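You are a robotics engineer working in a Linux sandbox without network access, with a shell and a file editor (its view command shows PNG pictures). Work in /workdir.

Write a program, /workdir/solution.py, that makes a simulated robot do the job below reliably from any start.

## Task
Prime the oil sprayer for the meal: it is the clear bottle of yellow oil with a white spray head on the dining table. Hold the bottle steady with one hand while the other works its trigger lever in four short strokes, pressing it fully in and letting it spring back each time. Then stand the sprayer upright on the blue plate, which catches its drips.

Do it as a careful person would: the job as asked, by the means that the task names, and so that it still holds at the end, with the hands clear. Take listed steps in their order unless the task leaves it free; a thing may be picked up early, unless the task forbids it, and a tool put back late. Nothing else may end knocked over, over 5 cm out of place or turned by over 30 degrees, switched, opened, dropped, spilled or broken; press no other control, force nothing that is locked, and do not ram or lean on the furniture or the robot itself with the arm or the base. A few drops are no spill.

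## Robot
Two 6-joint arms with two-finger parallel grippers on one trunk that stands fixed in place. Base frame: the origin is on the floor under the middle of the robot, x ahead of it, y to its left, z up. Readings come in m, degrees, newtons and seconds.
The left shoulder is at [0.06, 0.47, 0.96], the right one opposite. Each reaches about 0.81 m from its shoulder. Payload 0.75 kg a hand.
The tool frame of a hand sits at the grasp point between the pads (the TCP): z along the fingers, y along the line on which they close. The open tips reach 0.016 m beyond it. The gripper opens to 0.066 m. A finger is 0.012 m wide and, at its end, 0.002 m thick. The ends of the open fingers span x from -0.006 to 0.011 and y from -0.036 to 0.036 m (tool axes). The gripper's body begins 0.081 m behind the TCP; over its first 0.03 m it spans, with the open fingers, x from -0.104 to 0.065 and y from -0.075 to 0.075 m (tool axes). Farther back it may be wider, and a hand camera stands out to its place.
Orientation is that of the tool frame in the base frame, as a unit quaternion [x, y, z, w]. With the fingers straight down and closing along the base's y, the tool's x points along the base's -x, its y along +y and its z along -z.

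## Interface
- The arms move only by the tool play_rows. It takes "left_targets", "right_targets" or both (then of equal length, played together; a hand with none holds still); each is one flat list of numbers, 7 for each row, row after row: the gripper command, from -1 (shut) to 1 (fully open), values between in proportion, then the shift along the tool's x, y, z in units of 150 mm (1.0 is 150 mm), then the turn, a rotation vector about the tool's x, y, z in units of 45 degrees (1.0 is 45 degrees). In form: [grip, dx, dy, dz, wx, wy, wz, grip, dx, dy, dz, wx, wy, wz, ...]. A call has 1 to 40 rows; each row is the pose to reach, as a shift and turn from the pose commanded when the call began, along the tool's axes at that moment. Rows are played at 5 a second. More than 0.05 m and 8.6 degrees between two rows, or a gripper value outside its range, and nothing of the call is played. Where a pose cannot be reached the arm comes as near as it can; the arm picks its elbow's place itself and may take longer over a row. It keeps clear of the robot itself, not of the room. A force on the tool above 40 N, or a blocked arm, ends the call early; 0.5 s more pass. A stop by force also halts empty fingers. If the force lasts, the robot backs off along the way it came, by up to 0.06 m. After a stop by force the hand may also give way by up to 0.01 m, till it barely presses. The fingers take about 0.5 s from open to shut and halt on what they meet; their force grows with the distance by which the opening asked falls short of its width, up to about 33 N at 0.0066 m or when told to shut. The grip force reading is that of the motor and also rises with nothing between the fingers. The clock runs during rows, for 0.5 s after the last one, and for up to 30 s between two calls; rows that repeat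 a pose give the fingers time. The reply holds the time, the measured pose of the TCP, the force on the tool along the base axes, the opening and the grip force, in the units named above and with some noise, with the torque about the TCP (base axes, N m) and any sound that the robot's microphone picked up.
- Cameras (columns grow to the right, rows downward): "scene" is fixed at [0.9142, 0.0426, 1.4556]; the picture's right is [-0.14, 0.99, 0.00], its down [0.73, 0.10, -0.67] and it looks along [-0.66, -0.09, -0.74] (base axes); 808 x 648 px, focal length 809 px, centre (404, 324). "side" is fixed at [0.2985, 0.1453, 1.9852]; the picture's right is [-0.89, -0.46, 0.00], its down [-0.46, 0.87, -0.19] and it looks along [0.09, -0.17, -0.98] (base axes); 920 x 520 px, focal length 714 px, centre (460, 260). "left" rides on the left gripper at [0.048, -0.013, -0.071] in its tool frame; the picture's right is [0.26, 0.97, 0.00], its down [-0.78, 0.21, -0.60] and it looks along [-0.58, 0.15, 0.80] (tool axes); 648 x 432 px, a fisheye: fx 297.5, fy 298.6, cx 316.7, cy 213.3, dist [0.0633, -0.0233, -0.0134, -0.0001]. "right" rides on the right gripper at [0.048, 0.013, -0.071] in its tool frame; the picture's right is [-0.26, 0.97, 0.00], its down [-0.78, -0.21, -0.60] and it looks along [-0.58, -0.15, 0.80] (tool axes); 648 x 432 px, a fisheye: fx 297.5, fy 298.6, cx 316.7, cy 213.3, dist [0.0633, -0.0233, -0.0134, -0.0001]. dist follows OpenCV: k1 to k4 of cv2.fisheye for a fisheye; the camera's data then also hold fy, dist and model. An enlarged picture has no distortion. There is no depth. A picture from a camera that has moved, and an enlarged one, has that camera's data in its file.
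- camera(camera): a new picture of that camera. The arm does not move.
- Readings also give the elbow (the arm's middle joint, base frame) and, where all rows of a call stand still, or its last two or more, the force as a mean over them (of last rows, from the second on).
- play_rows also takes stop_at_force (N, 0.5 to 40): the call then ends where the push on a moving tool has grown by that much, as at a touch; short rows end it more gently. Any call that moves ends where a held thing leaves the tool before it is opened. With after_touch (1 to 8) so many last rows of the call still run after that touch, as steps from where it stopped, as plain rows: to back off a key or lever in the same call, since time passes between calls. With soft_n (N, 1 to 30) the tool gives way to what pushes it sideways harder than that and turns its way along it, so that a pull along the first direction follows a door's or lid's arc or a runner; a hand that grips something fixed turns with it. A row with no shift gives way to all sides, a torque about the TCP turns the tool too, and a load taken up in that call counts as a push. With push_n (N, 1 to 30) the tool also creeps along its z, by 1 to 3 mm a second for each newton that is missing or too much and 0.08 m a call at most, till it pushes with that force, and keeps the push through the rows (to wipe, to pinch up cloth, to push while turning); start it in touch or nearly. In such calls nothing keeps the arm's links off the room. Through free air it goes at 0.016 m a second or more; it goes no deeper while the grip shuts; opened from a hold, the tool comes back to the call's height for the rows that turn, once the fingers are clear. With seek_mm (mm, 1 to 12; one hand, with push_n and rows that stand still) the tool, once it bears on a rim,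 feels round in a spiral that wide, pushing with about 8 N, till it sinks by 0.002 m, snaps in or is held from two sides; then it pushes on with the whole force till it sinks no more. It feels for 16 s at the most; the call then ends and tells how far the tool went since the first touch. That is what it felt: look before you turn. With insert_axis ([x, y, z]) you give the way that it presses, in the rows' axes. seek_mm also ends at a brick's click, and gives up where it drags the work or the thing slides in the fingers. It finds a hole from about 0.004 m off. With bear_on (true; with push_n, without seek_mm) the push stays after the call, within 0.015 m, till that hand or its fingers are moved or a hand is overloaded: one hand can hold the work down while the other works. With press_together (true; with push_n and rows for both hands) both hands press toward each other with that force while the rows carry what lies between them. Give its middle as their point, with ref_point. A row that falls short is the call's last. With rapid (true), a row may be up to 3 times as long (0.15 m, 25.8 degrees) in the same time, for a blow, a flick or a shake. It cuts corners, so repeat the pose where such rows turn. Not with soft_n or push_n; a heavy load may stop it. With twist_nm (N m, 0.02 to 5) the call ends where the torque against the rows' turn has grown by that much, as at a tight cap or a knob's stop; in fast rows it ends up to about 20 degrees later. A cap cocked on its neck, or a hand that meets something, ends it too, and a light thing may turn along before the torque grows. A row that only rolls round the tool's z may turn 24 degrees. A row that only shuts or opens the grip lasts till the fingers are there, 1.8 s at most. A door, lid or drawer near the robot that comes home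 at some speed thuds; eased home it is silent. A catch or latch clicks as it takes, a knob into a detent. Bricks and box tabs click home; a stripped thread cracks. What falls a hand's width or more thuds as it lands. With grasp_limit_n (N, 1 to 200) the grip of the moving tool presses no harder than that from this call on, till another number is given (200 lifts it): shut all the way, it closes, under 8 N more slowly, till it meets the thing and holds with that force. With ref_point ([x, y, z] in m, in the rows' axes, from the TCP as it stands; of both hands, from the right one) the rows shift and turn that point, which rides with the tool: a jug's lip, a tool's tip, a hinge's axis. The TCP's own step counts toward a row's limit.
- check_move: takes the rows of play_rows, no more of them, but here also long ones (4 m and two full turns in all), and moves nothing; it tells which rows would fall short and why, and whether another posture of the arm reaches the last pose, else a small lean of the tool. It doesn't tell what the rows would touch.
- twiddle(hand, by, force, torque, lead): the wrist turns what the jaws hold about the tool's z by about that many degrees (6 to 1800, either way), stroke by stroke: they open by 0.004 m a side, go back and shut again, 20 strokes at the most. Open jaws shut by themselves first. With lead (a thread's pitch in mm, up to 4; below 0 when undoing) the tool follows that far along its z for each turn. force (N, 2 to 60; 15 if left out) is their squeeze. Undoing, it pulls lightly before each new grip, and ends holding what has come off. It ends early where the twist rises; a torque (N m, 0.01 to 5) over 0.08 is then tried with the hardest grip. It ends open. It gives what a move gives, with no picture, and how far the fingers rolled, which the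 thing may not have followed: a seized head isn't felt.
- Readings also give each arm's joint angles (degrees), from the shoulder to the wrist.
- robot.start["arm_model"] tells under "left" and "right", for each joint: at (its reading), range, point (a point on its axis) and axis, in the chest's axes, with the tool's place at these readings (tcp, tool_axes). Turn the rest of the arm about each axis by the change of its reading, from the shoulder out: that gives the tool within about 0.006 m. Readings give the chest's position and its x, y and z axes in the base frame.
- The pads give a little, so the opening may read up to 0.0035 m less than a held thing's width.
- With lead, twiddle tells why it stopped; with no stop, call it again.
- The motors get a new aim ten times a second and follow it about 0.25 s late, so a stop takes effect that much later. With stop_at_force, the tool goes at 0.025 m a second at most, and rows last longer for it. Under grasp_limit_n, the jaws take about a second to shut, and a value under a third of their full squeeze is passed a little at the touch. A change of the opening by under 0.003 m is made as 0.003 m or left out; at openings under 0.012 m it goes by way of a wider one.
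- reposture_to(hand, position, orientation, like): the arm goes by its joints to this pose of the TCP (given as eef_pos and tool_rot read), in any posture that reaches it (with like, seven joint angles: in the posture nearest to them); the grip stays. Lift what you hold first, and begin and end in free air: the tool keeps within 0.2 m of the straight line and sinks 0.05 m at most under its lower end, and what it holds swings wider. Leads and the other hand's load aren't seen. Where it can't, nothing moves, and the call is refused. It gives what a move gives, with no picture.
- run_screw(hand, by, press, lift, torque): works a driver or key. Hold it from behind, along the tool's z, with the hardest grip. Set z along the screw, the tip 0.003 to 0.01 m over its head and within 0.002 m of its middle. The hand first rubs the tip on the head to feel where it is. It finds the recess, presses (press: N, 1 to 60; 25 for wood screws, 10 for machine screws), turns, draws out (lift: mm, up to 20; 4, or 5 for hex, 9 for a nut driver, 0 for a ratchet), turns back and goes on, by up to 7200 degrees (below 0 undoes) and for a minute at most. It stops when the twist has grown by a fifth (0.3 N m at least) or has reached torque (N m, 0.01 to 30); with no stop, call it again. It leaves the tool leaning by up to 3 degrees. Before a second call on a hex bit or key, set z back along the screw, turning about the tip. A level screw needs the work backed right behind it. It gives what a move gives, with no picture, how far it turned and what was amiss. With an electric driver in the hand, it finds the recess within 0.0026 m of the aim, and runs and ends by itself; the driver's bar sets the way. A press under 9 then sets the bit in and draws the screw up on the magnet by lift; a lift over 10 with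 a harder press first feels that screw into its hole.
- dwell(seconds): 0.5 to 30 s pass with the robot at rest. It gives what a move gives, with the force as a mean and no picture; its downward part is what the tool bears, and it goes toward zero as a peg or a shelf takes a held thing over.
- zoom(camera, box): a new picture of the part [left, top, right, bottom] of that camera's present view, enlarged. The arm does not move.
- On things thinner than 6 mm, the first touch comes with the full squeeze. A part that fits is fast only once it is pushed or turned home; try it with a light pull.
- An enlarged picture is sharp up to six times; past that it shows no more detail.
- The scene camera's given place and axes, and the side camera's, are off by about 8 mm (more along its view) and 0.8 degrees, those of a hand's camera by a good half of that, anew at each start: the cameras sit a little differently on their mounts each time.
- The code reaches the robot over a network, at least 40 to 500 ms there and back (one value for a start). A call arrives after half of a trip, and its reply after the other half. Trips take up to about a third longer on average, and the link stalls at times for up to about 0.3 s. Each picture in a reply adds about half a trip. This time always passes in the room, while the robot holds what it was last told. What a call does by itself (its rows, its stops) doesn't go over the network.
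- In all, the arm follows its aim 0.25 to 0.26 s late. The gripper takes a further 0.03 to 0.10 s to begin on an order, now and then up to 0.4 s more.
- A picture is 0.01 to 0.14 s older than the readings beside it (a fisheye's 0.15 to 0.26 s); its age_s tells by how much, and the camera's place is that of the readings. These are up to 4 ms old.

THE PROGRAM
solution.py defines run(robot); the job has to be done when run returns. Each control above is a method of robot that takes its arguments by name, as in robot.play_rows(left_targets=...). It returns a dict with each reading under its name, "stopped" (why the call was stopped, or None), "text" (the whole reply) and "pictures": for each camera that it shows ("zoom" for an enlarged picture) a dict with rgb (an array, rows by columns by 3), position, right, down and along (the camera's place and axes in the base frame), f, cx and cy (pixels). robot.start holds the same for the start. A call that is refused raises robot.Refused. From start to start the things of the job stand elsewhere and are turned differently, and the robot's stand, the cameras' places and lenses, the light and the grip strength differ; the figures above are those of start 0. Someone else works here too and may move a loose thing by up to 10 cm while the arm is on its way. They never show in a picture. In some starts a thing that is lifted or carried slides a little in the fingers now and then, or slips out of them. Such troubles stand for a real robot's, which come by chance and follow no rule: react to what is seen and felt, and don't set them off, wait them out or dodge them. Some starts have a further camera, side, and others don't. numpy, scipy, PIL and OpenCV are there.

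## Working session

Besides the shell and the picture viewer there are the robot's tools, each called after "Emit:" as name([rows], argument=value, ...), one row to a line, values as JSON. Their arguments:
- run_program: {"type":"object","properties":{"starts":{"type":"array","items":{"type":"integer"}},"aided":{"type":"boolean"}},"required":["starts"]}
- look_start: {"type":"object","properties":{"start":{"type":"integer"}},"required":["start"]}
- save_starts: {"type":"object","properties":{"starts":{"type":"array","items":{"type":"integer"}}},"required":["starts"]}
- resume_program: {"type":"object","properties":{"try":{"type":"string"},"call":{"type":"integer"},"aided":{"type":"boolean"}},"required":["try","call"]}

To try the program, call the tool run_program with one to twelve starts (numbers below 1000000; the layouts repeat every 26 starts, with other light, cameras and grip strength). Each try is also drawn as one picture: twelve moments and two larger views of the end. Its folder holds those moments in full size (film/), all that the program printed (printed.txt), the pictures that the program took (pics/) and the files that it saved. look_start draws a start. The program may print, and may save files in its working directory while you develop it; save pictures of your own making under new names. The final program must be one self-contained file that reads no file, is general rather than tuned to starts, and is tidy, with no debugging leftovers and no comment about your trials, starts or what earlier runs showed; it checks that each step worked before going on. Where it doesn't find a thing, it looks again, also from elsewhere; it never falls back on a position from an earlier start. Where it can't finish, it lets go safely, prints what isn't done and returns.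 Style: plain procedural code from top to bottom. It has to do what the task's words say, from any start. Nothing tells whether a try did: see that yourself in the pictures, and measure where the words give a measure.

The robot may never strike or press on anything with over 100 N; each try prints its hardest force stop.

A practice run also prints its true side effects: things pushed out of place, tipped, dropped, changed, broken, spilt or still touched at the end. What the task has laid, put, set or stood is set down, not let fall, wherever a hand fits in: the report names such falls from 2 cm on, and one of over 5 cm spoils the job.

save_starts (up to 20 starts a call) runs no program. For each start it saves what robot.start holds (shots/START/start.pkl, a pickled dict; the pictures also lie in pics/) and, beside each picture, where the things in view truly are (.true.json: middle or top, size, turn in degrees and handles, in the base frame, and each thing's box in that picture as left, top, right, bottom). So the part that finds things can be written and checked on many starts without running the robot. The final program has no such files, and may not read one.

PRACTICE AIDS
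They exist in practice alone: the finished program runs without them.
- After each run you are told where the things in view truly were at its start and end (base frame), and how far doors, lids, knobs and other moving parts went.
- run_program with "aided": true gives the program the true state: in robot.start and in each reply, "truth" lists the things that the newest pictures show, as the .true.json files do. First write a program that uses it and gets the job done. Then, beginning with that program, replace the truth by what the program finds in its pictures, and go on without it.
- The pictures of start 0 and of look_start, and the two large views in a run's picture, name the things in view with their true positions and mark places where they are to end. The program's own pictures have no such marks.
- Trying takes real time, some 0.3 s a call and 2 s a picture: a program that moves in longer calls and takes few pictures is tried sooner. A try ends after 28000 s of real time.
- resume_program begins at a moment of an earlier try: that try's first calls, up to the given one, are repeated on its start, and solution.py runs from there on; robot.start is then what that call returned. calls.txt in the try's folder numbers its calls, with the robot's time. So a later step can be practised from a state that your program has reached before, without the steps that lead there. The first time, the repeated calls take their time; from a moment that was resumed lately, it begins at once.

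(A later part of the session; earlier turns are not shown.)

```bash
cd /workdir; ls; wc -l src/* dev/* tools/* exp/*
```

```text
__pycache__
dev
exp
pics
runs
shots
solution.py
src
start0
tools
   48 src/00_head.py
  426 src/10_vision.py
  127 src/20_motion.py
   97 src/30_plan.py
   38 dev/collect.py
    2 tools/build.sh
   52 tools/common.py
    8 tools/mont.py
   19 exp/e1.py
   21 exp/e2.py
   10 exp/e3.py
   19 exp/e4.py
   54 exp/lib.py
   25 exp/lib2.py
  946 total
```

```bash
cd /workdir; cat src/00_head.py src/10_vision.py
```

```text
from types import SimpleNamespace

import cv2
import numpy as np
from scipy.ndimage import gaussian_filter1d, map_coordinates, maximum_filter1d
from scipy.spatial.transform import Rotation

UP = np.array([0.0, 0.0, 1.0])
TABLE = 0.75
PLATE_RADIUS = 0.105
PLATE_RIM = 0.02
PLATE_FLOOR = 0.008
OBSTACLE_RADIUS = 0.04
HEAD_RADIUS = 0.0233
PIVOT = np.array([0.0313, 0.0, 0.22])
TRIGGER_RADIUS = 0.005
TRIGGER_LENGTH = 0.054
TRIGGER_SLANT = 20.0
NOZZLE_ANGLES = np.arange(-180, 180, 4)
FINGER = np.array([[-0.0223, 0.0056, -0.04], [-0.0018, 0.0, 0.0178], [0.0079, 0.0, 0.0178],
                   [0.0079, 0.0027, 0.0178], [0.0162, 0.0191, -0.022]])



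SIDE = {"left": 1, "right": -1}
OTHER = {"left": "right", "right": "left"}
SHOULDER = {hand: np.array([0.06, 0.47 * side, 0.96]) for hand, side in SIDE.items()}
UPPER_ARM = np.array([0.06, 0.0, 0.3])
FOREARM = 0.3
HAND = 0.2
SAG = np.array([0.0, -1.3, -0.55, 0.0, 0.0, 0.0])
SLACK = np.array([0.15, 1.05, 0.5, 0.0, 0.0, 0.0])
SLACK_GAIN = 10
ROW_UNITS = np.repeat([0.15, np.radians(45)], 3)

PLATFORM_FRONT = 0.18
GRASP_HEIGHT = 0.112
GRASP_PITCH = 15
PRESS_HEIGHT = 0.177
PRESS_PITCH = 8
FINGER_WEDGE = 20
HOVER = 0.034
DIRECTIONS = np.arange(-150, 151, 5)
REGRASP_COST = 2.5


class Trouble(Exception):
    """A step did not go as planned."""
# ---------------------------------------------------------------- geometry

def unit(v):
    return v / np.linalg.norm(v, axis=-1, keepdims=True)


def turn(axis, degrees):
    return Rotation.from_euler(axis, degrees, degrees=True).as_matrix()


def spin(vector):
    return Rotation.from_rotvec(vector).as_matrix()


def wrap(degrees):
    return (degrees + 180) % 360 - 180


def heading(degrees):
    return np.array([np.cos(np.radians(degrees)), np.sin(np.radians(degrees)), 0.0])


def azimuth(v):
    return np.degrees(np.arctan2(v[1], v[0]))


def grid(*axes):
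    return np.stack(np.meshgrid(*axes, indexing="ij"), -1).reshape(-1, len(axes))


def span(half, step):
    count = round(half / step)
    return np.arange(-count, count + 1) * step


def cylinder(radius, low, high, rounding):
    """Points on an upright cylinder with rounded rims."""
    rings = []
    for a in np.radians([0, 22, 45, 68, 90]):
        r, rise = radius - rounding * (1 - np.cos(a)), rounding * (1 - np.sin(a))
        rings += [(r, low + rise), (r, high - rise)]
    return np.array([r * heading(a) + z * UP for r, z in rings for a in range(0, 360, 10)])


def sprayer_part(name, pressed=0.0):
    """Points on a convex part, in the sprayer's frame: z up from its foot, x along the nozzle."""
    if name == "trigger":
        return PIVOT + ROD @ turn("y", pressed - TRIGGER_SLANT).T
    return PARTS[name]


PARTS = {"oil": cylinder(0.0277, 0.005, 0.095, 0.002),
         "head": cylinder(HEAD_RADIUS, 0.176, 0.240, 0.005),
         "nozzle": grid([0.020, 0.0366], [-0.0105, 0.0105], [0.225, 0.239])}
TABLE_SPOTS = grid(np.arange(0.2, 0.9, 0.006), np.arange(-0.6, 0.55, 0.006), [TABLE])
ROD = cylinder(TRIGGER_RADIUS, -TRIGGER_LENGTH, 0.0, 0.0)[:72]


# ---------------------------------------------------------------- pictures

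def colour_gains(rgb):
    """Gains that take out a camera's colour cast, judged by the greys among wood and floor."""
    pixels = rgb[::4, ::4].reshape(-1, 3).astype(float)
    pixels = pixels[(pixels.min(1) > 20) & (pixels.max(1) < 245)]
    warmth = pixels[:, 0] / pixels[:, 2]
    low, high = np.percentile(warmth, [12, 24])
    greys = pixels[(warmth >= low) & (warmth <= high)]
    return np.clip(np.median(greys[:, 1:2] / greys, axis=0) * [0.97, 1, 1.05], 0.7, 1.4)


def make_view(picture, gains):
    """A picture's camera model together with the colour maps that the fits work on."""
    rgb = cv2.GaussianBlur((picture["rgb"] * gains / 255).astype(np.float32), (0, 0), 0.9)
    red, green, blue = cv2.split(rgb)
    yellow = (np.minimum(red, green) - blue - 0.7 * np.abs(0.9 * red - green)) / (red + 0.04)
    rgb = np.minimum(rgb, 1)
    return {"eye": np.array(picture["position"], float),
            "axes": np.array([picture["right"], picture["down"], picture["along"]], float),
            "focal": np.array([picture["f"], picture.get("fy", picture["f"])]),
            "centre": np.array([picture["cx"], picture["cy"]]),
            "dist": picture["dist"] if picture.get("model") == "fisheye" else None,
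            "size": np.array(rgb.shape[1::-1]),
            "rgb": rgb,
            "lab": cv2.cvtColor(rgb, cv2.COLOR_RGB2Lab),
            "yellow": np.clip((yellow - 0.03) / 0.35, 0, 1),
            "deep yellow": np.clip((yellow - 0.28) / 0.15, 0, 1),
            "blue": np.clip(((blue - green) / (blue + 0.04) - 0.14) / 0.1, 0, 1),
            "teal": np.clip(((green - red) / (green + 0.08) - 0.14) / 0.06, 0, 1) * (blue < 1.35 * green),
            "screens": []}


def project(view, points):
    local = (points - view["eye"]) @ view["axes"].T
    if view["dist"] is None:
        flat = local[..., :2] / np.maximum(local[..., 2:], 1e-3)
    else:
        radius = np.linalg.norm(local[..., :2], axis=-1, keepdims=True) + 1e-12
        angle = np.minimum(np.arctan2(radius, local[..., 2:]), 1.3)
        bent = angle * np.polyval([*view["dist"][::-1], 1], angle ** 2)
        flat = local[..., :2] / radius * bent
    return view["centre"] + view["focal"] * flat


def read(image, pixels):
    """Bilinear samples of an image at an array of pixels."""
    at = [pixels[..., 1], pixels[..., 0]]
    if image.ndim == 2:
        return map_coordinates(image, at, order=1, mode="nearest")
    return np.stack([read(image[..., c], pixels) for c in range(3)], -1)


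def in_sight(view, points, border=3):
    """Which points lie inside the picture and not behind the hand's own fingers."""
    pixels = project(view, points)
    seen = ((pixels > border) & (pixels < view["size"] - 1 - border)).all(-1)
    if view["dist"] is not None:
        seen &= np.linalg.norm(pixels - view["centre"], axis=-1) < 305
    rays = unit(points - view["eye"])
    for normals in view["screens"]:
        seen &= (rays @ normals.T > 0.012).any(-1)
    return seen


def edge_profiles(view, points, outward, reach, cue):
    """Edge strength (0 to 1) at each whole pixel along the outward normals of outline points."""
    pixels = project(view, points)
    normals = unit(project(view, points + 1e-4 * outward) - pixels)
    line = pixels[:, None] + np.arange(-reach - 1, reach + 2)[:, None] * normals[:, None]
    sideways = normals[:, None, ::-1] * [1.5, -1.5]
    values = sum(read(view[cue], line + k * sideways) for k in (-1, 0, 1)) / 3
    drop = values[:, :-2] - values[:, 2:]
    if cue == "yellow":
        strength = np.maximum(drop, 0) / 0.15 * np.clip(2 - 2 * values[:, 2:], 0, 1)
    else:
        strength = np.linalg.norm(drop, axis=-1) / 4.0
    return pixels, normals, strength ** 2 / (1 + strength ** 2), strength


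def match_scores(view, points, outward, cue, moved, blur):
    """Summed edge strength for several displaced copies (first axis of moved) of an outline."""
    pixels = project(view, points)
    normals = unit(project(view, points + 1e-4 * outward) - pixels)
    offsets = np.round(((project(view, moved) - pixels) * normals).sum(-1)).astype(int)
    reach = min(np.abs(offsets).max(), 200) + 3
    edges = gaussian_filter1d(edge_profiles(view, points, outward, reach, cue)[2], blur, axis=1)
    found = edges[np.arange(len(points)), np.clip(offsets + reach, 0, 2 * reach)]
    return (found * in_sight(view, moved)).sum(-1)


def snap(view, outlines, place, values, mean, spread, widths):
    """Adjust values so that the placed outlines lie on the picture's edges.

    outlines(values) lists (name, cue, points, outward) and place(name, points, values) carries
    them into the view's frame; mean and spread hold the values where the picture says little.
    """
    values, spread = np.array(values, float), np.array(spread, float)
    for width in widths:
        targets = []
        for name, cue, points, outward in outlines(values):
            here = place(name, points, values)
            reach = int(2 * width) + 2
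            pixels, normals, edges, raw = edge_profiles(
                view, here, place(name, points + outward, values) - here, reach, cue)
            near = np.exp(-0.5 * (np.arange(-reach, reach + 1) / width) ** 2)
            peaks = np.zeros_like(edges)
            peaks[:, 1:-1] = (raw[:, 1:-1] >= raw[:, 2:]) & (raw[:, 1:-1] > raw[:, :-2])
            best = np.clip((peaks * edges * near).argmax(1), 1, 2 * reach - 1)
            rows = np.arange(len(best))
            before, top, after = raw[rows, best - 1], raw[rows, best], raw[rows, best + 1]
            fine = np.clip((after - before) / np.maximum(2 * (2 * top - before - after), 1e-6), -.5, .5)
            targets.append((name, points, pixels + (best - reach + fine)[:, None] * normals, normals,
                            (peaks * edges)[rows, best] * in_sight(view, here)))
        if not targets:
            return values, {}

        def misses(v):
            return [((project(view, place(name, points, v)) - goal) * normals).sum(-1)
                    for name, points, goal, normals, _ in targets]

        strength = np.concatenate([target[4] for target in targets])
        miss = np.concatenate(misses(values))
        slope = np.stack([(np.concatenate(misses(values + 1e-3 * step)) - miss) * 1e3
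                          for step in np.diag(spread)], 1)
        change = np.zeros(len(values))
        for softness in (width, width / 2, width / 3):
            weight = strength / (1 + ((miss + slope @ change) / softness) ** 2) / 4
            change = np.linalg.solve(slope.T @ (slope * weight[:, None]) + np.eye(len(values)),
                                     (mean - values) / spread - slope.T @ (weight * miss))
        values = values + change * spread
    return values, {target[0]: float(np.mean(target[4] * (np.abs(miss) < 1.5)))
                    for target, miss in zip(targets, misses(values))}


# ---------------------------------------------------------------- the hand cameras

def finger_edges(opening, eye):
    """For each finger, the three edges that outline it to the hand camera, with outward normals."""
    fingers = []
    for side in (-1, 1):
        corners = (FINGER + [0, opening / 2, 0]) * [1, side, 1]
        edges = []
        for a, b in ((corners[0], corners[1]), (corners[1], corners[2]), (corners[3], corners[4])):
            normal = unit(np.cross(a - eye, b - eye))
            edges.append((a, b, normal * np.sign(normal @ (eye - corners.mean(0)))))
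        fingers.append(edges)
    return fingers


def calibrate_mount(view, tcp, tool, opening):
    """Where a hand camera truly sits in its tool frame, from the outline of the open fingers."""
    eye, axes = (view["eye"] - tcp) @ tool, view["axes"] @ tool
    view = dict(view, eye=eye, axes=axes)
    edges = sum(finger_edges(opening, eye), [])
    along = [np.linspace(0.1, 0.9, 4 + int(300 * np.linalg.norm(b - a))) for a, b, _ in edges]
    points = np.array([a + t * (b - a) for (a, b, _), ts in zip(edges, along) for t in ts])
    outward = np.array([normal for (_, _, normal), ts in zip(edges, along) for _ in ts])
    shifts = grid(*[span(0.012, 0.0012)] * 3)
    scores = match_scores(view, points, outward, "lab", points + shifts[:, None], 1.5)
    values, quality = snap(view, lambda v: [("fingers", "lab", points, outward)],
                           lambda _, p, v: eye + (p - eye) @ spin(v[3:]).T + v[:3],
                           [*shifts[scores.argmax()], 0, 0, 0], np.zeros(6),
                           [0.004] * 3 + [0.006] * 3, [4, 3, 2, 2])
    twist = spin(values[3:])
    return {"eye": eye - values[:3] @ twist, "axes": axes @ twist, "quality": quality["fingers"]}


def mounted(view, mount, tcp, tool, opening):
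    """A hand camera's view, placed by its calibrated mount in the frame of that arm's readings."""
    screens = [np.array([tool @ normal for _, _, normal in edges])
               for edges in finger_edges(opening, mount["eye"])]
    return dict(view, eye=tcp + tool @ mount["eye"], axes=mount["axes"] @ tool.T, screens=screens)


# ---------------------------------------------------------------- finding the sprayer

def outline(cloud, eye, count):
    """Evenly spaced points on the outline of a convex cloud seen from eye, with outward normals."""
    rays = cloud - eye
    forward = unit(rays.mean(0))
    across = np.linalg.svd(forward[None])[2][1:]
    flat = rays @ across.T / (rays @ forward)[:, None]
    hull = cv2.convexHull(flat.astype(np.float32) * 1000, returnPoints=False).ravel()
    hull = np.append(hull, hull[0])
    arc = np.append(0, np.cumsum(np.linalg.norm(np.diff(flat[hull], axis=0), axis=1)))
    at = (np.arange(count) + 0.5) / count * arc[-1]
    points = np.stack([np.interp(at, arc, cloud[hull, k]) for k in range(3)], 1)
    normals = unit(np.cross(np.diff(cloud[hull], axis=0)[np.searchsorted(arc, at) - 1], points - eye))
    return points, normals * np.sign(normals @ -forward)[:, None]


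def part_outline(name, eye, pressed=0.0):
    """The outline of a part that the head leaves visible, all in the sprayer's frame."""
    count = {"oil": 90, "head": 70, "nozzle": 20, "trigger": 44}[name]
    points, outward = outline(sprayer_part(name, pressed), eye, count)
    if name == "head":
        return points, outward
    path = points[:, None] + unit(eye - points)[:, None] * np.arange(0, 0.2, 0.004)[:, None]
    covered = (np.hypot(path[..., 0], path[..., 1]) < HEAD_RADIUS + 0.001) \
        & (path[..., 2] > 0.135) & (path[..., 2] < 0.239)
    free = ~covered.any(1)
    return points[free], outward[free]


def placed_outline(view, pose, name):
    points, outward = part_outline(name, (view["eye"] - pose["foot"]) @ pose["axes"], pose["pressed"])
    return pose["foot"] + points @ pose["axes"].T, outward @ pose["axes"].T


def upright(foot, nozzle=0.0):
    return {"foot": np.array(foot, float), "axes": turn("z", nozzle), "pressed": 0.0}


def refine_sprayer(view, pose, names, spread, widths):
    """Snap the named parts to the picture. spread: position (m), lean, nozzle, trigger (degrees)."""
    middle = 0.09 * UP

    def posed(v):
        axes = pose["axes"] @ spin([v[3], v[4], 0]) @ turn("z", v[5])
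        return dict(pose, foot=pose["foot"] + (pose["axes"] - axes) @ middle + v[:3], axes=axes,
                    pressed=pose["pressed"] + v[6])

    def outlines(v):
        now = posed(v)
        found = []
        for name in names:
            points, outward = part_outline(name, (view["eye"] - now["foot"]) @ now["axes"], now["pressed"])
            seen = in_sight(view, now["foot"] + points @ now["axes"].T)
            points, outward = points[seen], outward[seen]
            if name == "trigger":
                back = turn("y", now["pressed"])
                points, outward = PIVOT + (points - PIVOT) @ back, outward @ back
            if len(points) > 3:
                found.append((name, "yellow" if name == "oil" else "lab", points, outward))
        return found

    def place(name, points, v):
        now = posed(v)
        if name == "trigger":
            points = PIVOT + (points - PIVOT) @ turn("y", now["pressed"]).T
        return now["foot"] + points @ now["axes"].T

    position, lean, nozzle, trigger = spread
    values, quality = snap(view, outlines, place, np.zeros(7), np.zeros(7),
                           [position] * 3 + [np.radians(lean)] * 2 + [nozzle, trigger], widths)
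    return dict(posed(values), quality=quality)


def align_oil(view, pose, reach):
    """Shift a pose, by up to reach, to where the oil's outline meets yellow edges."""
    forward = unit(pose["foot"] + 0.07 * pose["axes"][:, 2] - view["eye"])
    across = unit(np.cross(pose["axes"][:, 2], forward))
    frame = np.array([across, np.cross(forward, across), forward])
    for half, steps in ((reach, 16), (reach / 4, 8)):
        points, outward = placed_outline(view, pose, "oil")
        shifts = grid(span(half, half / steps), span(half, half / steps), span(half, 2 * half / steps)) @ frame
        rim, core = points[::3] + 0.007 * outward[::3], points[::3] - 0.005 * outward[::3]
        contrast = 0
        for ring, sign in ((core, 1), (rim, -1)):
            moved = ring + shifts[:, None]
            oily = 2 * read(view["yellow"], project(view, moved)) - 1
            contrast = contrast + (np.where(sign > 0, oily, -0.5 - 0.5 * oily) * in_sight(view, moved)).sum(1)
        pose = dict(pose, foot=pose["foot"] + shifts[(contrast - 0.5 * np.linalg.norm(shifts, axis=1) / half).argmax()])
    return pose


def align_head(view, pose):
    """Lean a pose about the oil so that the head's outline, too, lies on edges."""
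    middle = pose["foot"] + 0.07 * pose["axes"][:, 2]
    leans = Rotation.from_rotvec(np.radians(grid(span(7, 0.7), span(7, 0.7), [0])) @ pose["axes"].T).as_matrix()
    scores = 0
    for name, cue in (("oil", "yellow"), ("head", "lab")):
        points, outward = placed_outline(view, pose, name)
        if len(points):
            moved = middle + (points - middle) @ leans.transpose(0, 2, 1)
            scores = scores + match_scores(view, points, outward, cue, moved, 1.5)
    lean = leans[np.argmax(scores)]
    return dict(pose, foot=middle + lean @ (pose["foot"] - middle), axes=lean @ pose["axes"])


def fit_sprayer(view, pose, reach):
    """The bottle's axis in one picture, starting from a pose that may be off by up to reach."""
    pose = align_oil(view, pose, reach)
    pose = refine_sprayer(view, pose, ["oil"], (0.01, 3, 1, 1), [6, 4, 3])
    pose = align_head(view, pose)
    return refine_sprayer(view, pose, ["oil", "head"], (0.01, 4, 1, 1), [4, 3, 2, 2])


def nozzle_scores(view, pose):
    """How well the picture supports each of NOZZLE_ANGLES as the nozzle's azimuth."""
    face = pose["foot"] + np.linspace(0.18, 0.23, 8)[:, None] * pose["axes"][:, 2]
    white = np.median(read(view["lab"], project(view, face)), axis=0)
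    blur = max(1.0, 0.001 * view["focal"][0] / np.linalg.norm(face[0] - view["eye"]))
    reach = int(3 * blur)
    near = np.exp(-0.5 * (np.arange(-reach, reach + 1) / (1.5 * blur)) ** 2)
    scores = np.zeros(len(NOZZLE_ANGLES))
    for k, angle in enumerate(NOZZLE_ANGLES):
        turned = dict(pose, axes=pose["axes"] @ turn("z", angle - azimuth(pose["axes"][:, 0])))
        for name in ("nozzle", "trigger"):
            points, outward = placed_outline(view, turned, name)
            seen = in_sight(view, points)
            points, outward = points[seen], outward[seen]
            if len(points):
                edges = (edge_profiles(view, points, outward, reach, "lab")[2] * near).max(1)
                colour = read(view["lab"], project(view, points - 0.003 * outward)) - white
                alike = np.exp(-0.5 * ((colour / [25, 8, 10]) ** 2).sum(1))
                scores[k] += (edges * alike - 0.3).sum()
    return scores


def convincing(pose):
    oil, head = (pose["quality"].get(name, 0) for name in ("oil", "head"))
    return oil > 0.45 and head > 0.3 and oil + head > 1.0


def share(view, image, spots, sideways, heights, nearer=0.0):
    """For each spot on the table, the mean of an image over a panel that stands there facing the camera."""
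    across = unit(np.cross(UP, spots - view["eye"]))
    panel = grid(sideways, heights)
    points = (spots + nearer * np.cross(UP, across))[:, None] + panel[:, :1] * across[:, None] + panel[:, 1:] * UP
    seen = in_sight(view, points)
    return (read(image, project(view, points)) * seen).sum(1) / np.maximum(seen.sum(1), len(panel) / 2)


def search_sprayer(view):
    """The best fit among the spots that look like yellow oil under a white head, or None."""
    oil, lab = view["deep yellow"], view["lab"]
    tint = np.hypot(lab[..., 1], lab[..., 2]) / (lab[..., 0] + 1)
    white = np.clip((lab[..., 0] - 35) / 25, 0, 1) * np.clip((0.42 - tint) / 0.15, 0, 1)
    spots = TABLE_SPOTS[share(view, oil, TABLE_SPOTS, [0], [0.02, 0.07]) > 0.3]
    body = share(view, oil, spots, [-0.02, 0, 0.02], [0.01, 0.04, 0.07, 0.09])
    beside = share(view, oil, spots, [-0.035, 0.035], [0.02, 0.05, 0.08]) \
        + 0.5 * share(view, oil, spots, [-0.015, 0.015], [0.135, 0.15])
    head = share(view, white, spots, [-0.015, 0, 0.015], [0.18, 0.205, 0.23])
    scores = (body - 0.8 * beside) * (0.3 + 0.7 * head)
    fits = []
    while len(fits) < 4 and scores.max(initial=0) > 0.3:
        spot = spots[scores.argmax()]
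        fits.append(fit_sprayer(view, upright(spot), 0.025))
        scores[np.linalg.norm(spots - spot, axis=1) < 0.05] = 0
    fits = [fit for fit in fits if convincing(fit) and abs(fit["foot"][2] - TABLE) < 0.06]
    return max(fits, key=lambda fit: sum(fit["quality"].values()), default=None)


# ---------------------------------------------------------------- finding the plate and the obstacles

def search_plate(view):
    """The middle of the blue plate, at the table's height, and a score from 0 to 1."""
    def ring(spots, radii):
        points = spots[:, None] + [r * heading(a) + PLATE_RIM * UP for r in radii for a in range(0, 360, 15)]
        seen = in_sight(view, points)
        return (read(view["blue"], project(view, points)) * seen).sum(1) \
            / np.maximum(seen.sum(1), 0.6 * seen.shape[1])

    spots = TABLE_SPOTS[::7]
    middle = spots[(ring(spots, [0.04, 0.08]) - ring(spots, [0.125])).argmax()]
    spots = middle + grid(span(0.036, 0.002), span(0.036, 0.002), [0])
    scores = ring(spots, PLATE_RADIUS - np.array([0.004, 0.018, 0.028])) \
        - ring(spots, PLATE_RADIUS + np.array([0.004, 0.01, 0.02]))
    return spots[scores.argmax()], scores.max()


def search_obstacles(view, foot):
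    """Spots where a mug, a jug or the like, as wide as OBSTACLE_RADIUS, seems to stand."""
    spots = TABLE_SPOTS[np.linalg.norm((TABLE_SPOTS - foot)[:, :2], axis=1) > 0.095][::2]
    glaze = np.maximum(view["deep yellow"], view["teal"])
    return spots[share(view, glaze, spots, [-0.022, 0, 0.022], [0.02, 0.045, 0.07], 0.033) > 0.8]
```

```bash
cd /workdir; cat src/20_motion.py src/30_plan.py dev/collect.py tools/common.py tools/build.sh
```

```text
# ---------------------------------------------------------------- the arms

def aim(direction, pitch):
    """Tool axes for fingers that point along an azimuth, pitch degrees below level, camera underneath."""
    return turn("z", direction) @ turn("y", 90 + pitch)


def forward(hand, joints):
    """Tool pose for the angles of base, shoulder, elbow and the three wrist joints."""
    base, shoulder, elbow, twist, bend, roll = joints
    upper = turn("z", base) @ turn("y", shoulder)
    fore = upper @ turn("y", elbow)
    tool = fore @ turn("ZYZ", [twist, bend, roll])
    return SHOULDER[hand] + upper @ UPPER_ARM + FOREARM * fore[:, 2] + HAND * tool[:, 2], tool


def inverse(hand, tcp, tool):
    """Joint angles for a tool pose, with the elbow up and the forearm twisted least."""
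    wrist = tcp - HAND * tool[:, 2] - SHOULDER[hand]
    stretch, upper = np.linalg.norm(wrist), np.linalg.norm(UPPER_ARM)
    slope = np.degrees(np.arccos(wrist[2] / stretch))

    def corner(near, far):
        return np.degrees(np.arccos(np.clip((near ** 2 + stretch ** 2 - far ** 2) / (2 * near * stretch), -1, 1)))

    shoulder = slope - corner(upper, FOREARM) - np.degrees(np.arcsin(UPPER_ARM[0] / upper))
    fore = slope + corner(FOREARM, upper)
    rest = (turn("z", azimuth(wrist)) @ turn("y", fore)).T @ tool
    sign = 1 if rest[0, 2] >= 0 else -1
    return np.array([azimuth(wrist), shoulder, fore - shoulder, azimuth(sign * rest[:, 2]),
                     sign * np.degrees(np.arccos(np.clip(rest[2, 2], -1, 1))),
                     azimuth(sign * rest[2] * [-1, 1, 0])])


def call(job, name, **arguments):
    reply = getattr(job.robot, name)(**arguments)
    if "left_eef_pos" in reply:
        job.readings = reply
    return reply


def pose_of(job, hand):
    return (np.array(job.readings[hand + "_eef_pos"]),
            Rotation.from_quat(job.readings[hand + "_tool_rot"]).as_matrix())


def rotation_vector(matrix):
    return Rotation.from_matrix(matrix).as_rotvec()


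def pose_error(job, hand, goal):
    """The shift and the turn (rotation vector) that would take a hand to a goal pose."""
    tcp, tool = pose_of(job, hand)
    return np.array([goal[0] - tcp, rotation_vector(goal[1] @ tool.T)])


def travel(job, hand, goal):
    """Swing a hand through free air to a pose, by its joints."""
    joints = inverse(hand, *goal)
    slack = np.clip(SLACK_GAIN * (joints - inverse(hand, *pose_of(job, hand))), -SLACK, SLACK)
    tcp, tool = forward(hand, joints + SAG + slack)
    mirror = -SIDE[hand]
    like = np.insert(joints * [mirror, 1, 1, mirror, 1, mirror], 2, 0)
    reply = call(job, "reposture_to", hand=hand, position=tcp.tolist(), like=like.tolist(),
                 orientation=Rotation.from_matrix(tool).as_quat().tolist())
    job.slack[hand] = slack
    if reply["stopped"]:
        raise Trouble(f"the {hand} arm was stopped on its way: {reply['stopped']}")


def command_path(job, hand, goal, load, count):
    """Shifts and turns, in the tool's axes, that carry a hand straight to a goal in count steps.

    Friction leaves every joint some slack, so each is led by that much the way it has to go.
    load is a further shift and turn of the command, to bear a force. Also returns the joints' aim.
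    """
    (tcp, tool), (shift, twist) = pose_of(job, hand), pose_error(job, hand, goal)
    joints, slack = inverse(hand, tcp, tool), job.slack[hand]
    origin, axes = forward(hand, joints + SAG + slack)
    path = []
    for phase in np.linspace(0, 1, count + 1)[1:]:
        part = phase - 0.1 * np.sin(2 * np.pi * phase)
        before, joints = joints, inverse(hand, tcp + part * shift, spin(part * twist) @ tool)
        slack = np.clip(slack + SLACK_GAIN * (joints - before), -SLACK, SLACK)
        place, attitude = forward(hand, joints + SAG + slack)
        path.append([*((place + part * load[0] - origin) @ axes),
                     *rotation_vector(axes.T @ spin(part * load[1]) @ attitude)])
    return np.array(path + path[-1:]) / ROW_UNITS, joints + slack


def drive(job, goals, speed=0.1, loads=None):
    """Play one straight move of each hand in goals and return why it was stopped, if it was."""
    loads = {hand: (loads or {}).get(hand, np.zeros((2, 3))) for hand in goals}
    length = max(np.linalg.norm(shift) + 0.2 * np.linalg.norm(twist)
                 for shift, twist in (pose_error(job, hand, goals[hand]) + loads[hand] for hand in goals))
    for count in range(int(np.clip(np.ceil(5 * length / speed), 2, 39)), 40):
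        paths = {hand: command_path(job, hand, goals[hand], loads[hand], count) for hand in goals}
        steps = np.concatenate([np.diff(path, axis=0, prepend=0) for path, _ in paths.values()])
        if (np.linalg.norm(steps.reshape(-1, 2, 3), axis=2) < [0.32, 0.18]).all():
            break
    reply = call(job, "play_rows", **{hand + "_targets": np.insert(path, 0, job.grip[hand], 1).ravel().tolist()
                                      for hand, (path, _) in paths.items()})
    for hand, (_, joints) in paths.items():
        job.slack[hand] = np.clip(joints - inverse(hand, *pose_of(job, hand)), -SLACK, SLACK)
    return reply["stopped"]


def move(job, goals, speed=0.1, tolerance=0.003):
    """Move in a straight line and correct until the readings show each hand at its goal."""
    for _ in range(5):
        stopped = drive(job, goals, speed)
        if stopped:
            raise Trouble(f"a move was stopped: {stopped}")
        goals = {hand: goal for hand, goal in goals.items()
                 if np.linalg.norm(pose_error(job, hand, goal)[0]) > tolerance}
        if not goals:
            return
    for hand, goal in goals.items():
        if np.linalg.norm(pose_error(job, hand, goal)[0]) > tolerance + 0.01:
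            raise Trouble(f"the {hand} hand does not get to its goal")


def set_grip(job, hand, grip):
    job.grip[hand] = grip
    call(job, "play_rows", **{hand + "_targets": [grip, 0, 0, 0, 0, 0, 0] * 4})


# ---------------------------------------------------------------- planning

def hold_pose(foot, direction, standoff=0.0, lift=0.0):
    """The tool pose for a grasp round the glass from the side, or for a place short of it."""
    return foot + (GRASP_HEIGHT + lift) * UP - standoff * heading(direction), aim(direction, GRASP_PITCH)


def press_pose(sprayer, side, gap, standoff=0.0):
    """The tool pose that lays the side of the fingers across the trigger, gap from the bottle's axis.

    side is 1 if the nozzle points to the left of the holding hand and -1 if to its right.
    """
    return (sprayer["foot"] + sprayer["axes"] @ [gap, -side * standoff, PRESS_HEIGHT],
            sprayer["axes"] @ aim(side * (90 + FINGER_WEDGE), PRESS_PITCH))


def strain(hand, pose):
    """A cost that grows as an arm nears its limits and is infinite beyond them."""
    stretch = np.linalg.norm(pose[0] - HAND * pose[1][:, 2] - SHOULDER[hand])
    twist, bend = np.abs(inverse(hand, *pose)[3:5])
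    excess = np.array([(stretch - 0.51) / 0.07, (0.3 - stretch) / 0.1, (bend - 70) / 30, (twist - 85) / 30])
    return np.inf if excess.max() > 1 else (np.maximum(excess, 0) ** 2).sum()


def hold_cost(scene, hand, foot, direction, standoff=0.0):
    """The cost of holding the bottle at a spot, with room for the hand to come and go by standoff."""
    trail = foot - np.arange(0.04, 0.13 + standoff, 0.02)[:, None] * heading(direction)
    room = np.linalg.norm((scene.obstacles[:, None] - trail)[..., :2], axis=2).min(initial=1) - OBSTACLE_RADIUS
    if room < 0.03 or trail[-1, 0] < PLATFORM_FRONT + 0.02:
        return np.inf
    far_out = strain(hand, hold_pose(foot, direction, 1.5 * standoff, standoff)) if standoff else 0
    return max(strain(hand, hold_pose(foot, direction)), far_out) + 2 * (max(0.08 - room, 0) / 0.04) ** 2


def grasp_costs(scene, hand, foot):
    return np.array([hold_cost(scene, hand, foot, direction, 0.1) for direction in DIRECTIONS])


def way_clear(scene, hand, start, end):
    """Whether the held bottle can go straight from one (foot, direction) to another."""
    return all(np.isfinite(hold_cost(scene, hand, start[0] + part * (end[0] - start[0]),
                                     start[1] + part * (end[1] - start[1])))
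               for part in np.linspace(0.15, 0.85, 6))


def choose_station(scene, hand, side):
    """The cheapest (cost, foot, direction) at which one hand holds the bottle for the other to press."""
    best = (np.inf, None, None)
    toward = unit((scene.foot - scene.plate + 1e-6) * [1, 1, 0])
    for away in np.arange(0, max(np.linalg.norm(scene.foot - scene.plate), 0.01), 0.04):
        foot = scene.plate + away * toward
        for direction in -SIDE[hand] * np.arange(60, 131, 5):
            sprayer = upright(foot + HOVER * UP, direction + 90 * side)
            along_arm = sprayer["axes"][:, 0] @ heading(azimuth(foot - SHOULDER[OTHER[hand]]))
            cost = hold_cost(scene, hand, foot, direction) + 2 * along_arm ** 2 + (0.5 + 2 * away) * (away > 0) \
                + max(strain(OTHER[hand], press_pose(sprayer, side, *place)) for place in ((0.03,), (0.085, 0.15)))
            best = min(best, (cost, foot, direction), key=lambda station: station[0])
    return best


def plan_grasp(scene, primed):
    """The next grasp: the one that finishes the job or, failing that, one that stands the bottle handier.

    To be primed, the bottle has to be held with its trigger to one side of the hand.
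    """
    nozzles = np.arange(0, 360, 5)
    gap = np.linalg.norm((scene.plate - scene.foot)[:2])
    spots = [scene.foot] + [scene.foot + way / gap * (scene.plate - scene.foot)
                            for way in np.arange(0.05, gap - PLATE_RADIUS - 0.055, 0.05)]
    costs = {hand: np.array([grasp_costs(scene, hand, spot) for spot in spots]) for hand in SIDE}
    finishing = np.full((len(spots), len(nozzles)), np.inf)
    options = []
    for hand in SIDE:
        placing = grasp_costs(scene, hand, scene.plate)
        for side in (1, -1):
            cost, foot, direction = (0, scene.plate, DIRECTIONS[placing.argmin()]) if primed \
                else choose_station(scene, hand, side)
            askew = wrap(nozzles[:, None] - DIRECTIONS - 90 * side) * (not primed)
            total = cost + placing.min() + costs[hand][:, None] + np.where(np.abs(askew) > 10, np.inf, (askew / 12) ** 2)
            finishing = np.minimum(finishing, total.min(2))
            options += [(value, hand, DIRECTIONS[k], foot, direction, side)
                        for k, value in enumerate(total[0, round(scene.nozzle / 5) % len(nozzles)]) if value < np.inf]
    detour = 2 * REGRASP_COST + np.abs(wrap(nozzles[:, None] - nozzles)) / 30
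    finishing = np.minimum(finishing, (finishing[:, None] + detour).min(2))
    turns = DIRECTIONS - DIRECTIONS[:, None]
    for hand in SIDE:
        for spot, leaving, remaining in zip(spots, costs[hand], finishing):
            total = REGRASP_COST + costs[hand][0][:, None] + leaving + np.abs(turns) / 200 \
                + maximum_filter1d(remaining, 5, mode="wrap")[(round(scene.nozzle / 5) + turns // 5) % len(nozzles)]
            options += [(total[i, k], hand, DIRECTIONS[i], spot, DIRECTIONS[k], None)
                        for i, k in np.argwhere(total < np.inf)]
    for cost, hand, grasp, foot, direction, side in sorted(options, key=lambda option: option[0]):
        if way_clear(scene, hand, (scene.foot, grasp), (foot, direction)):
            return SimpleNamespace(hand=hand, grasp=grasp, foot=foot, direction=direction, side=side, cost=cost)
    raise Trouble("no hand can take the sprayer where it stands")

import pickle
LOG=open('log.txt','w')
def print(*a): LOG.write(' '.join(map(str,a))+'\n'); LOG.flush()
def truth_of(job):
    out={}
    for t in job.readings.get('truth',[]): out[t['name']]=t
    job.truth.update(out); return job.truth
def true_pose(job):
    o=truth_of(job)['oil sprayer']; a=np.radians(o['yaw'])
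    return np.array([o['centre'][0]+0.004*np.cos(a),o['centre'][1]+0.004*np.sin(a),o['foot_top_z'][0]]),wrap(o['yaw']+180)
_drive=drive
def drive(job,goals,*a,**k):
    r=_drive(job,goals,*a,**k)
    for h,g in goals.items():
        s,t=pose_error(job,h,g); print('  drive',h,'err',np.round(-s*1e3,1),np.round(-np.degrees(t),1),'slack',np.round(job.slack[h][:3],2),'F',job.readings[h+'_force'],'t',job.readings['t'],r or '')
    return r
def run(robot):
    np.set_printoptions(suppress=True,linewidth=200)
    job=SimpleNamespace(robot=robot,readings=robot.start,grip={'left':1,'right':1},slack={h:np.zeros(6) for h in SIDE},truth={})
    data=[]
    def shot(tag,cam):
        r=call(job,'camera',camera=cam); job.truth.update({t['name']:t for t in r.get('truth',[])})
        data.append(dict(tag=tag,cam=cam,pic=r['pictures'][cam],readings={k:v for k,v in job.readings.items() if k not in('pictures','arm_model')},truth=dict(job.truth)))
    for c in ('left','right','scene'): data.append(dict(tag='start',cam=c,pic=robot.start['pictures'][c],readings={k:v for k,v in job.readings.items() if k not in('pictures','arm_model')},truth=dict(truth_of(job))))
    try:
        for h in SIDE:
            g=(np.array([0.30,0.28*SIDE[h],1.18]),aim(-30*SIDE[h],72)); travel(job,h,g); print('park',h,np.round(pose_error(job,h,g)[0]*1e3,1),job.readings[h+'_joint angles'],job.readings['t'])
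        call(job,'dwell',seconds=0.5)
        for c in ('left','right','scene'): shot('park',c)
        P,nz=true_pose(job); h='right' if P[0]>0.42 else 'left'; az=azimuth(P-SHOULDER[h])
        g=(P+[0,0,0.33]-0.13*heading(az),aim(az,62)); travel(job,h,g); call(job,'dwell',seconds=0.5); shot('close',h); print('close',h,np.round(pose_error(job,h,g)[0]*1e3,1),job.readings[h+'_joint angles'])
        az+=SIDE[h]*(25 if h=='right' else 0); R=aim(az,15)
        travel(job,h,(P+[0,0,0.32]-0.15*heading(az),R))
        move(job,{h:(P+[0,0,0.165]-0.15*heading(az),R)}); shot('stand',h)
        move(job,{h:(P+[0,0,0.115]-0.11*heading(az),R)},0.08,0.002); shot('stand2',h)
    except (Trouble,robot.Refused) as e: print('TROUBLE',e)
    pickle.dump(data,open('data.pkl','wb'))
import pickle,json,numpy as np,cv2,glob,os
def load_start(i):
    s=pickle.load(open(f'/workdir/shots/{i}/start.pkl','rb')); t={}
    for c in s['pictures']:
        for th in json.load(open(f'/workdir/shots/{i}/pics/000_{c}.true.json'))['things']: t[th['name']]=th
    return s,t
def load_pic(path):
    p=json.load(open(path[:-4]+'.json')); p={k:(np.array(v) if isinstance(v,list) else v) for k,v in p.items()}
    p['rgb']=cv2.imread(path)[:,:,::-1].copy(); return p
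def proj(p,X):
    d=np.asarray(X,float)-p['position']; x,y,z=d@p['right'],d@p['down'],d@p['along']
    if p.get('model')=='fisheye':
        r=np.hypot(x,y)+1e-12; t=np.arctan2(r,z); k=p['dist']; td=t*(1+k[0]*t**2+k[1]*t**4+k[2]*t**6+k[3]*t**8)
        return np.stack([p['cx']+p['f']*td*x/r,p['cy']+p['fy']*td*y/r],-1)
    z=np.maximum(z,1e-3)
    return np.stack([p['cx']+p['f']*x/z,p['cy']+p.get('fy',p['f'])*y/z],-1)
def montage(ims,cols,path):
    h,w=ims[0].shape[:2]; ims=[cv2.resize(i,(w,h)) if i.shape[:2]!=(h,w) else i for i in ims]
    while len(ims)%cols: ims.append(np.zeros_like(ims[0]))
    cv2.imwrite(path,np.vstack([np.hstack(ims[r:r+cols]) for r in range(0,len(ims),cols)]))
def wire(im,pic,O,taz,R=np.eye(3),col=(0,0,255),s=1):
    a=np.radians(taz); n=np.array([np.cos(a),np.sin(a),0]); m=np.array([-n[1],n[0],0]); th=np.linspace(0,2*np.pi,60)
    def dr(P): cv2.polylines(im,[np.round(((proj(pic,O+P@R.T)+0.5)*s-0.5)*8).astype(np.int32)],False,col,1,cv2.LINE_AA,3)
    for r,z in ((0.027,0.006),(0.027,0.095),(0.0225,0.135),(0.0235,0.172),(0.0235,0.232)): dr(np.stack([r*np.cos(th),r*np.sin(th),0*th+z],1))
    for seg in ([(0.031,0,0.22),(0.046,0,0.18),(0.051,0,0.166)],[(0,.009,.24),(.038,.009,.24),(.038,-.009,.24),(0,-.009,.24)]): dr(np.array([q[0]*n+q[1]*m+[0,0,q[2]] for q in seg]))
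def load_src(*names):
    import types
    m=types.ModuleType('sol'); files=sorted(glob.glob('/workdir/src/*.py'))
    src=''.join(open(f).read() for f in files if not names or any(n in f for n in names)); open('/tmp/_sol.py','w').write(src); exec(compile(src,'/tmp/_sol.py','exec'),m.__dict__); return m
def draw(S,view,pose,names=('oil','head','nozzle','trigger'),s=1,im=None):
    if im is None: im=cv2.resize((view['rgb'][:,:,::-1]*255).astype(np.uint8),None,fx=s,fy=s,interpolation=cv2.INTER_CUBIC)
    for n in names:
        P,_=S.placed_outline(view,pose,n)
        if len(P):
            for uv,ok in zip(S.project(view,P),S.in_sight(view,P)): cv2.circle(im,tuple(np.round(((uv+0.5)*s-0.5)*8).astype(int).tolist()),8,(0,0,255) if ok else (255,0,0),-1,cv2.LINE_AA,3)
    return im
def true_foot(t):
    o=t['oil sprayer']; a=np.radians(o['yaw']); return np.array([o['centre'][0]+0.004*np.cos(a),o['centre'][1]+0.004*np.sin(a),o['foot_top_z'][0]]),(o['yaw']+360)%360-180
def collected():
    out={}
    for f in sorted(glob.glob('/workdir/runs/00[89]_start*/data.pkl')):
        d=pickle.load(open(f,'rb'))
        if len(d)>5: out[int(f.split('start')[1].split('/')[0])]={(e['tag'],e['cam']):e for e in d}
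    return dict(sorted(out.items()))
def views_of(S,d):
    """calibrated views for one collected start"""
    gains={c:S.colour_gains(d['start',c]['pic']['rgb']) for c in('left','right','scene')}; mounts={}; V={}
    def pose(e,h): r=e['readings']; return np.array(r[h+'_eef_pos']),S.Rotation.from_quat(r[h+'_tool_rot']).as_matrix(),r[h+'_opening']
    for h in('left','right'): mounts[h]=S.calibrate_mount(S.make_view(d['start',h]['pic'],gains[h]),*pose(d['start',h],h))
    for (tag,c),e in d.items():
        v=S.make_view(e['pic'],gains[c]); V[tag,c]=v if c=='scene' else S.mounted(v,mounts[c],*pose(e,c))
    return V
#!/bin/bash
cd /workdir; cat src/*.py "$@" > solution.py; python3 -m py_compile solution.py && wc -l solution.py
```

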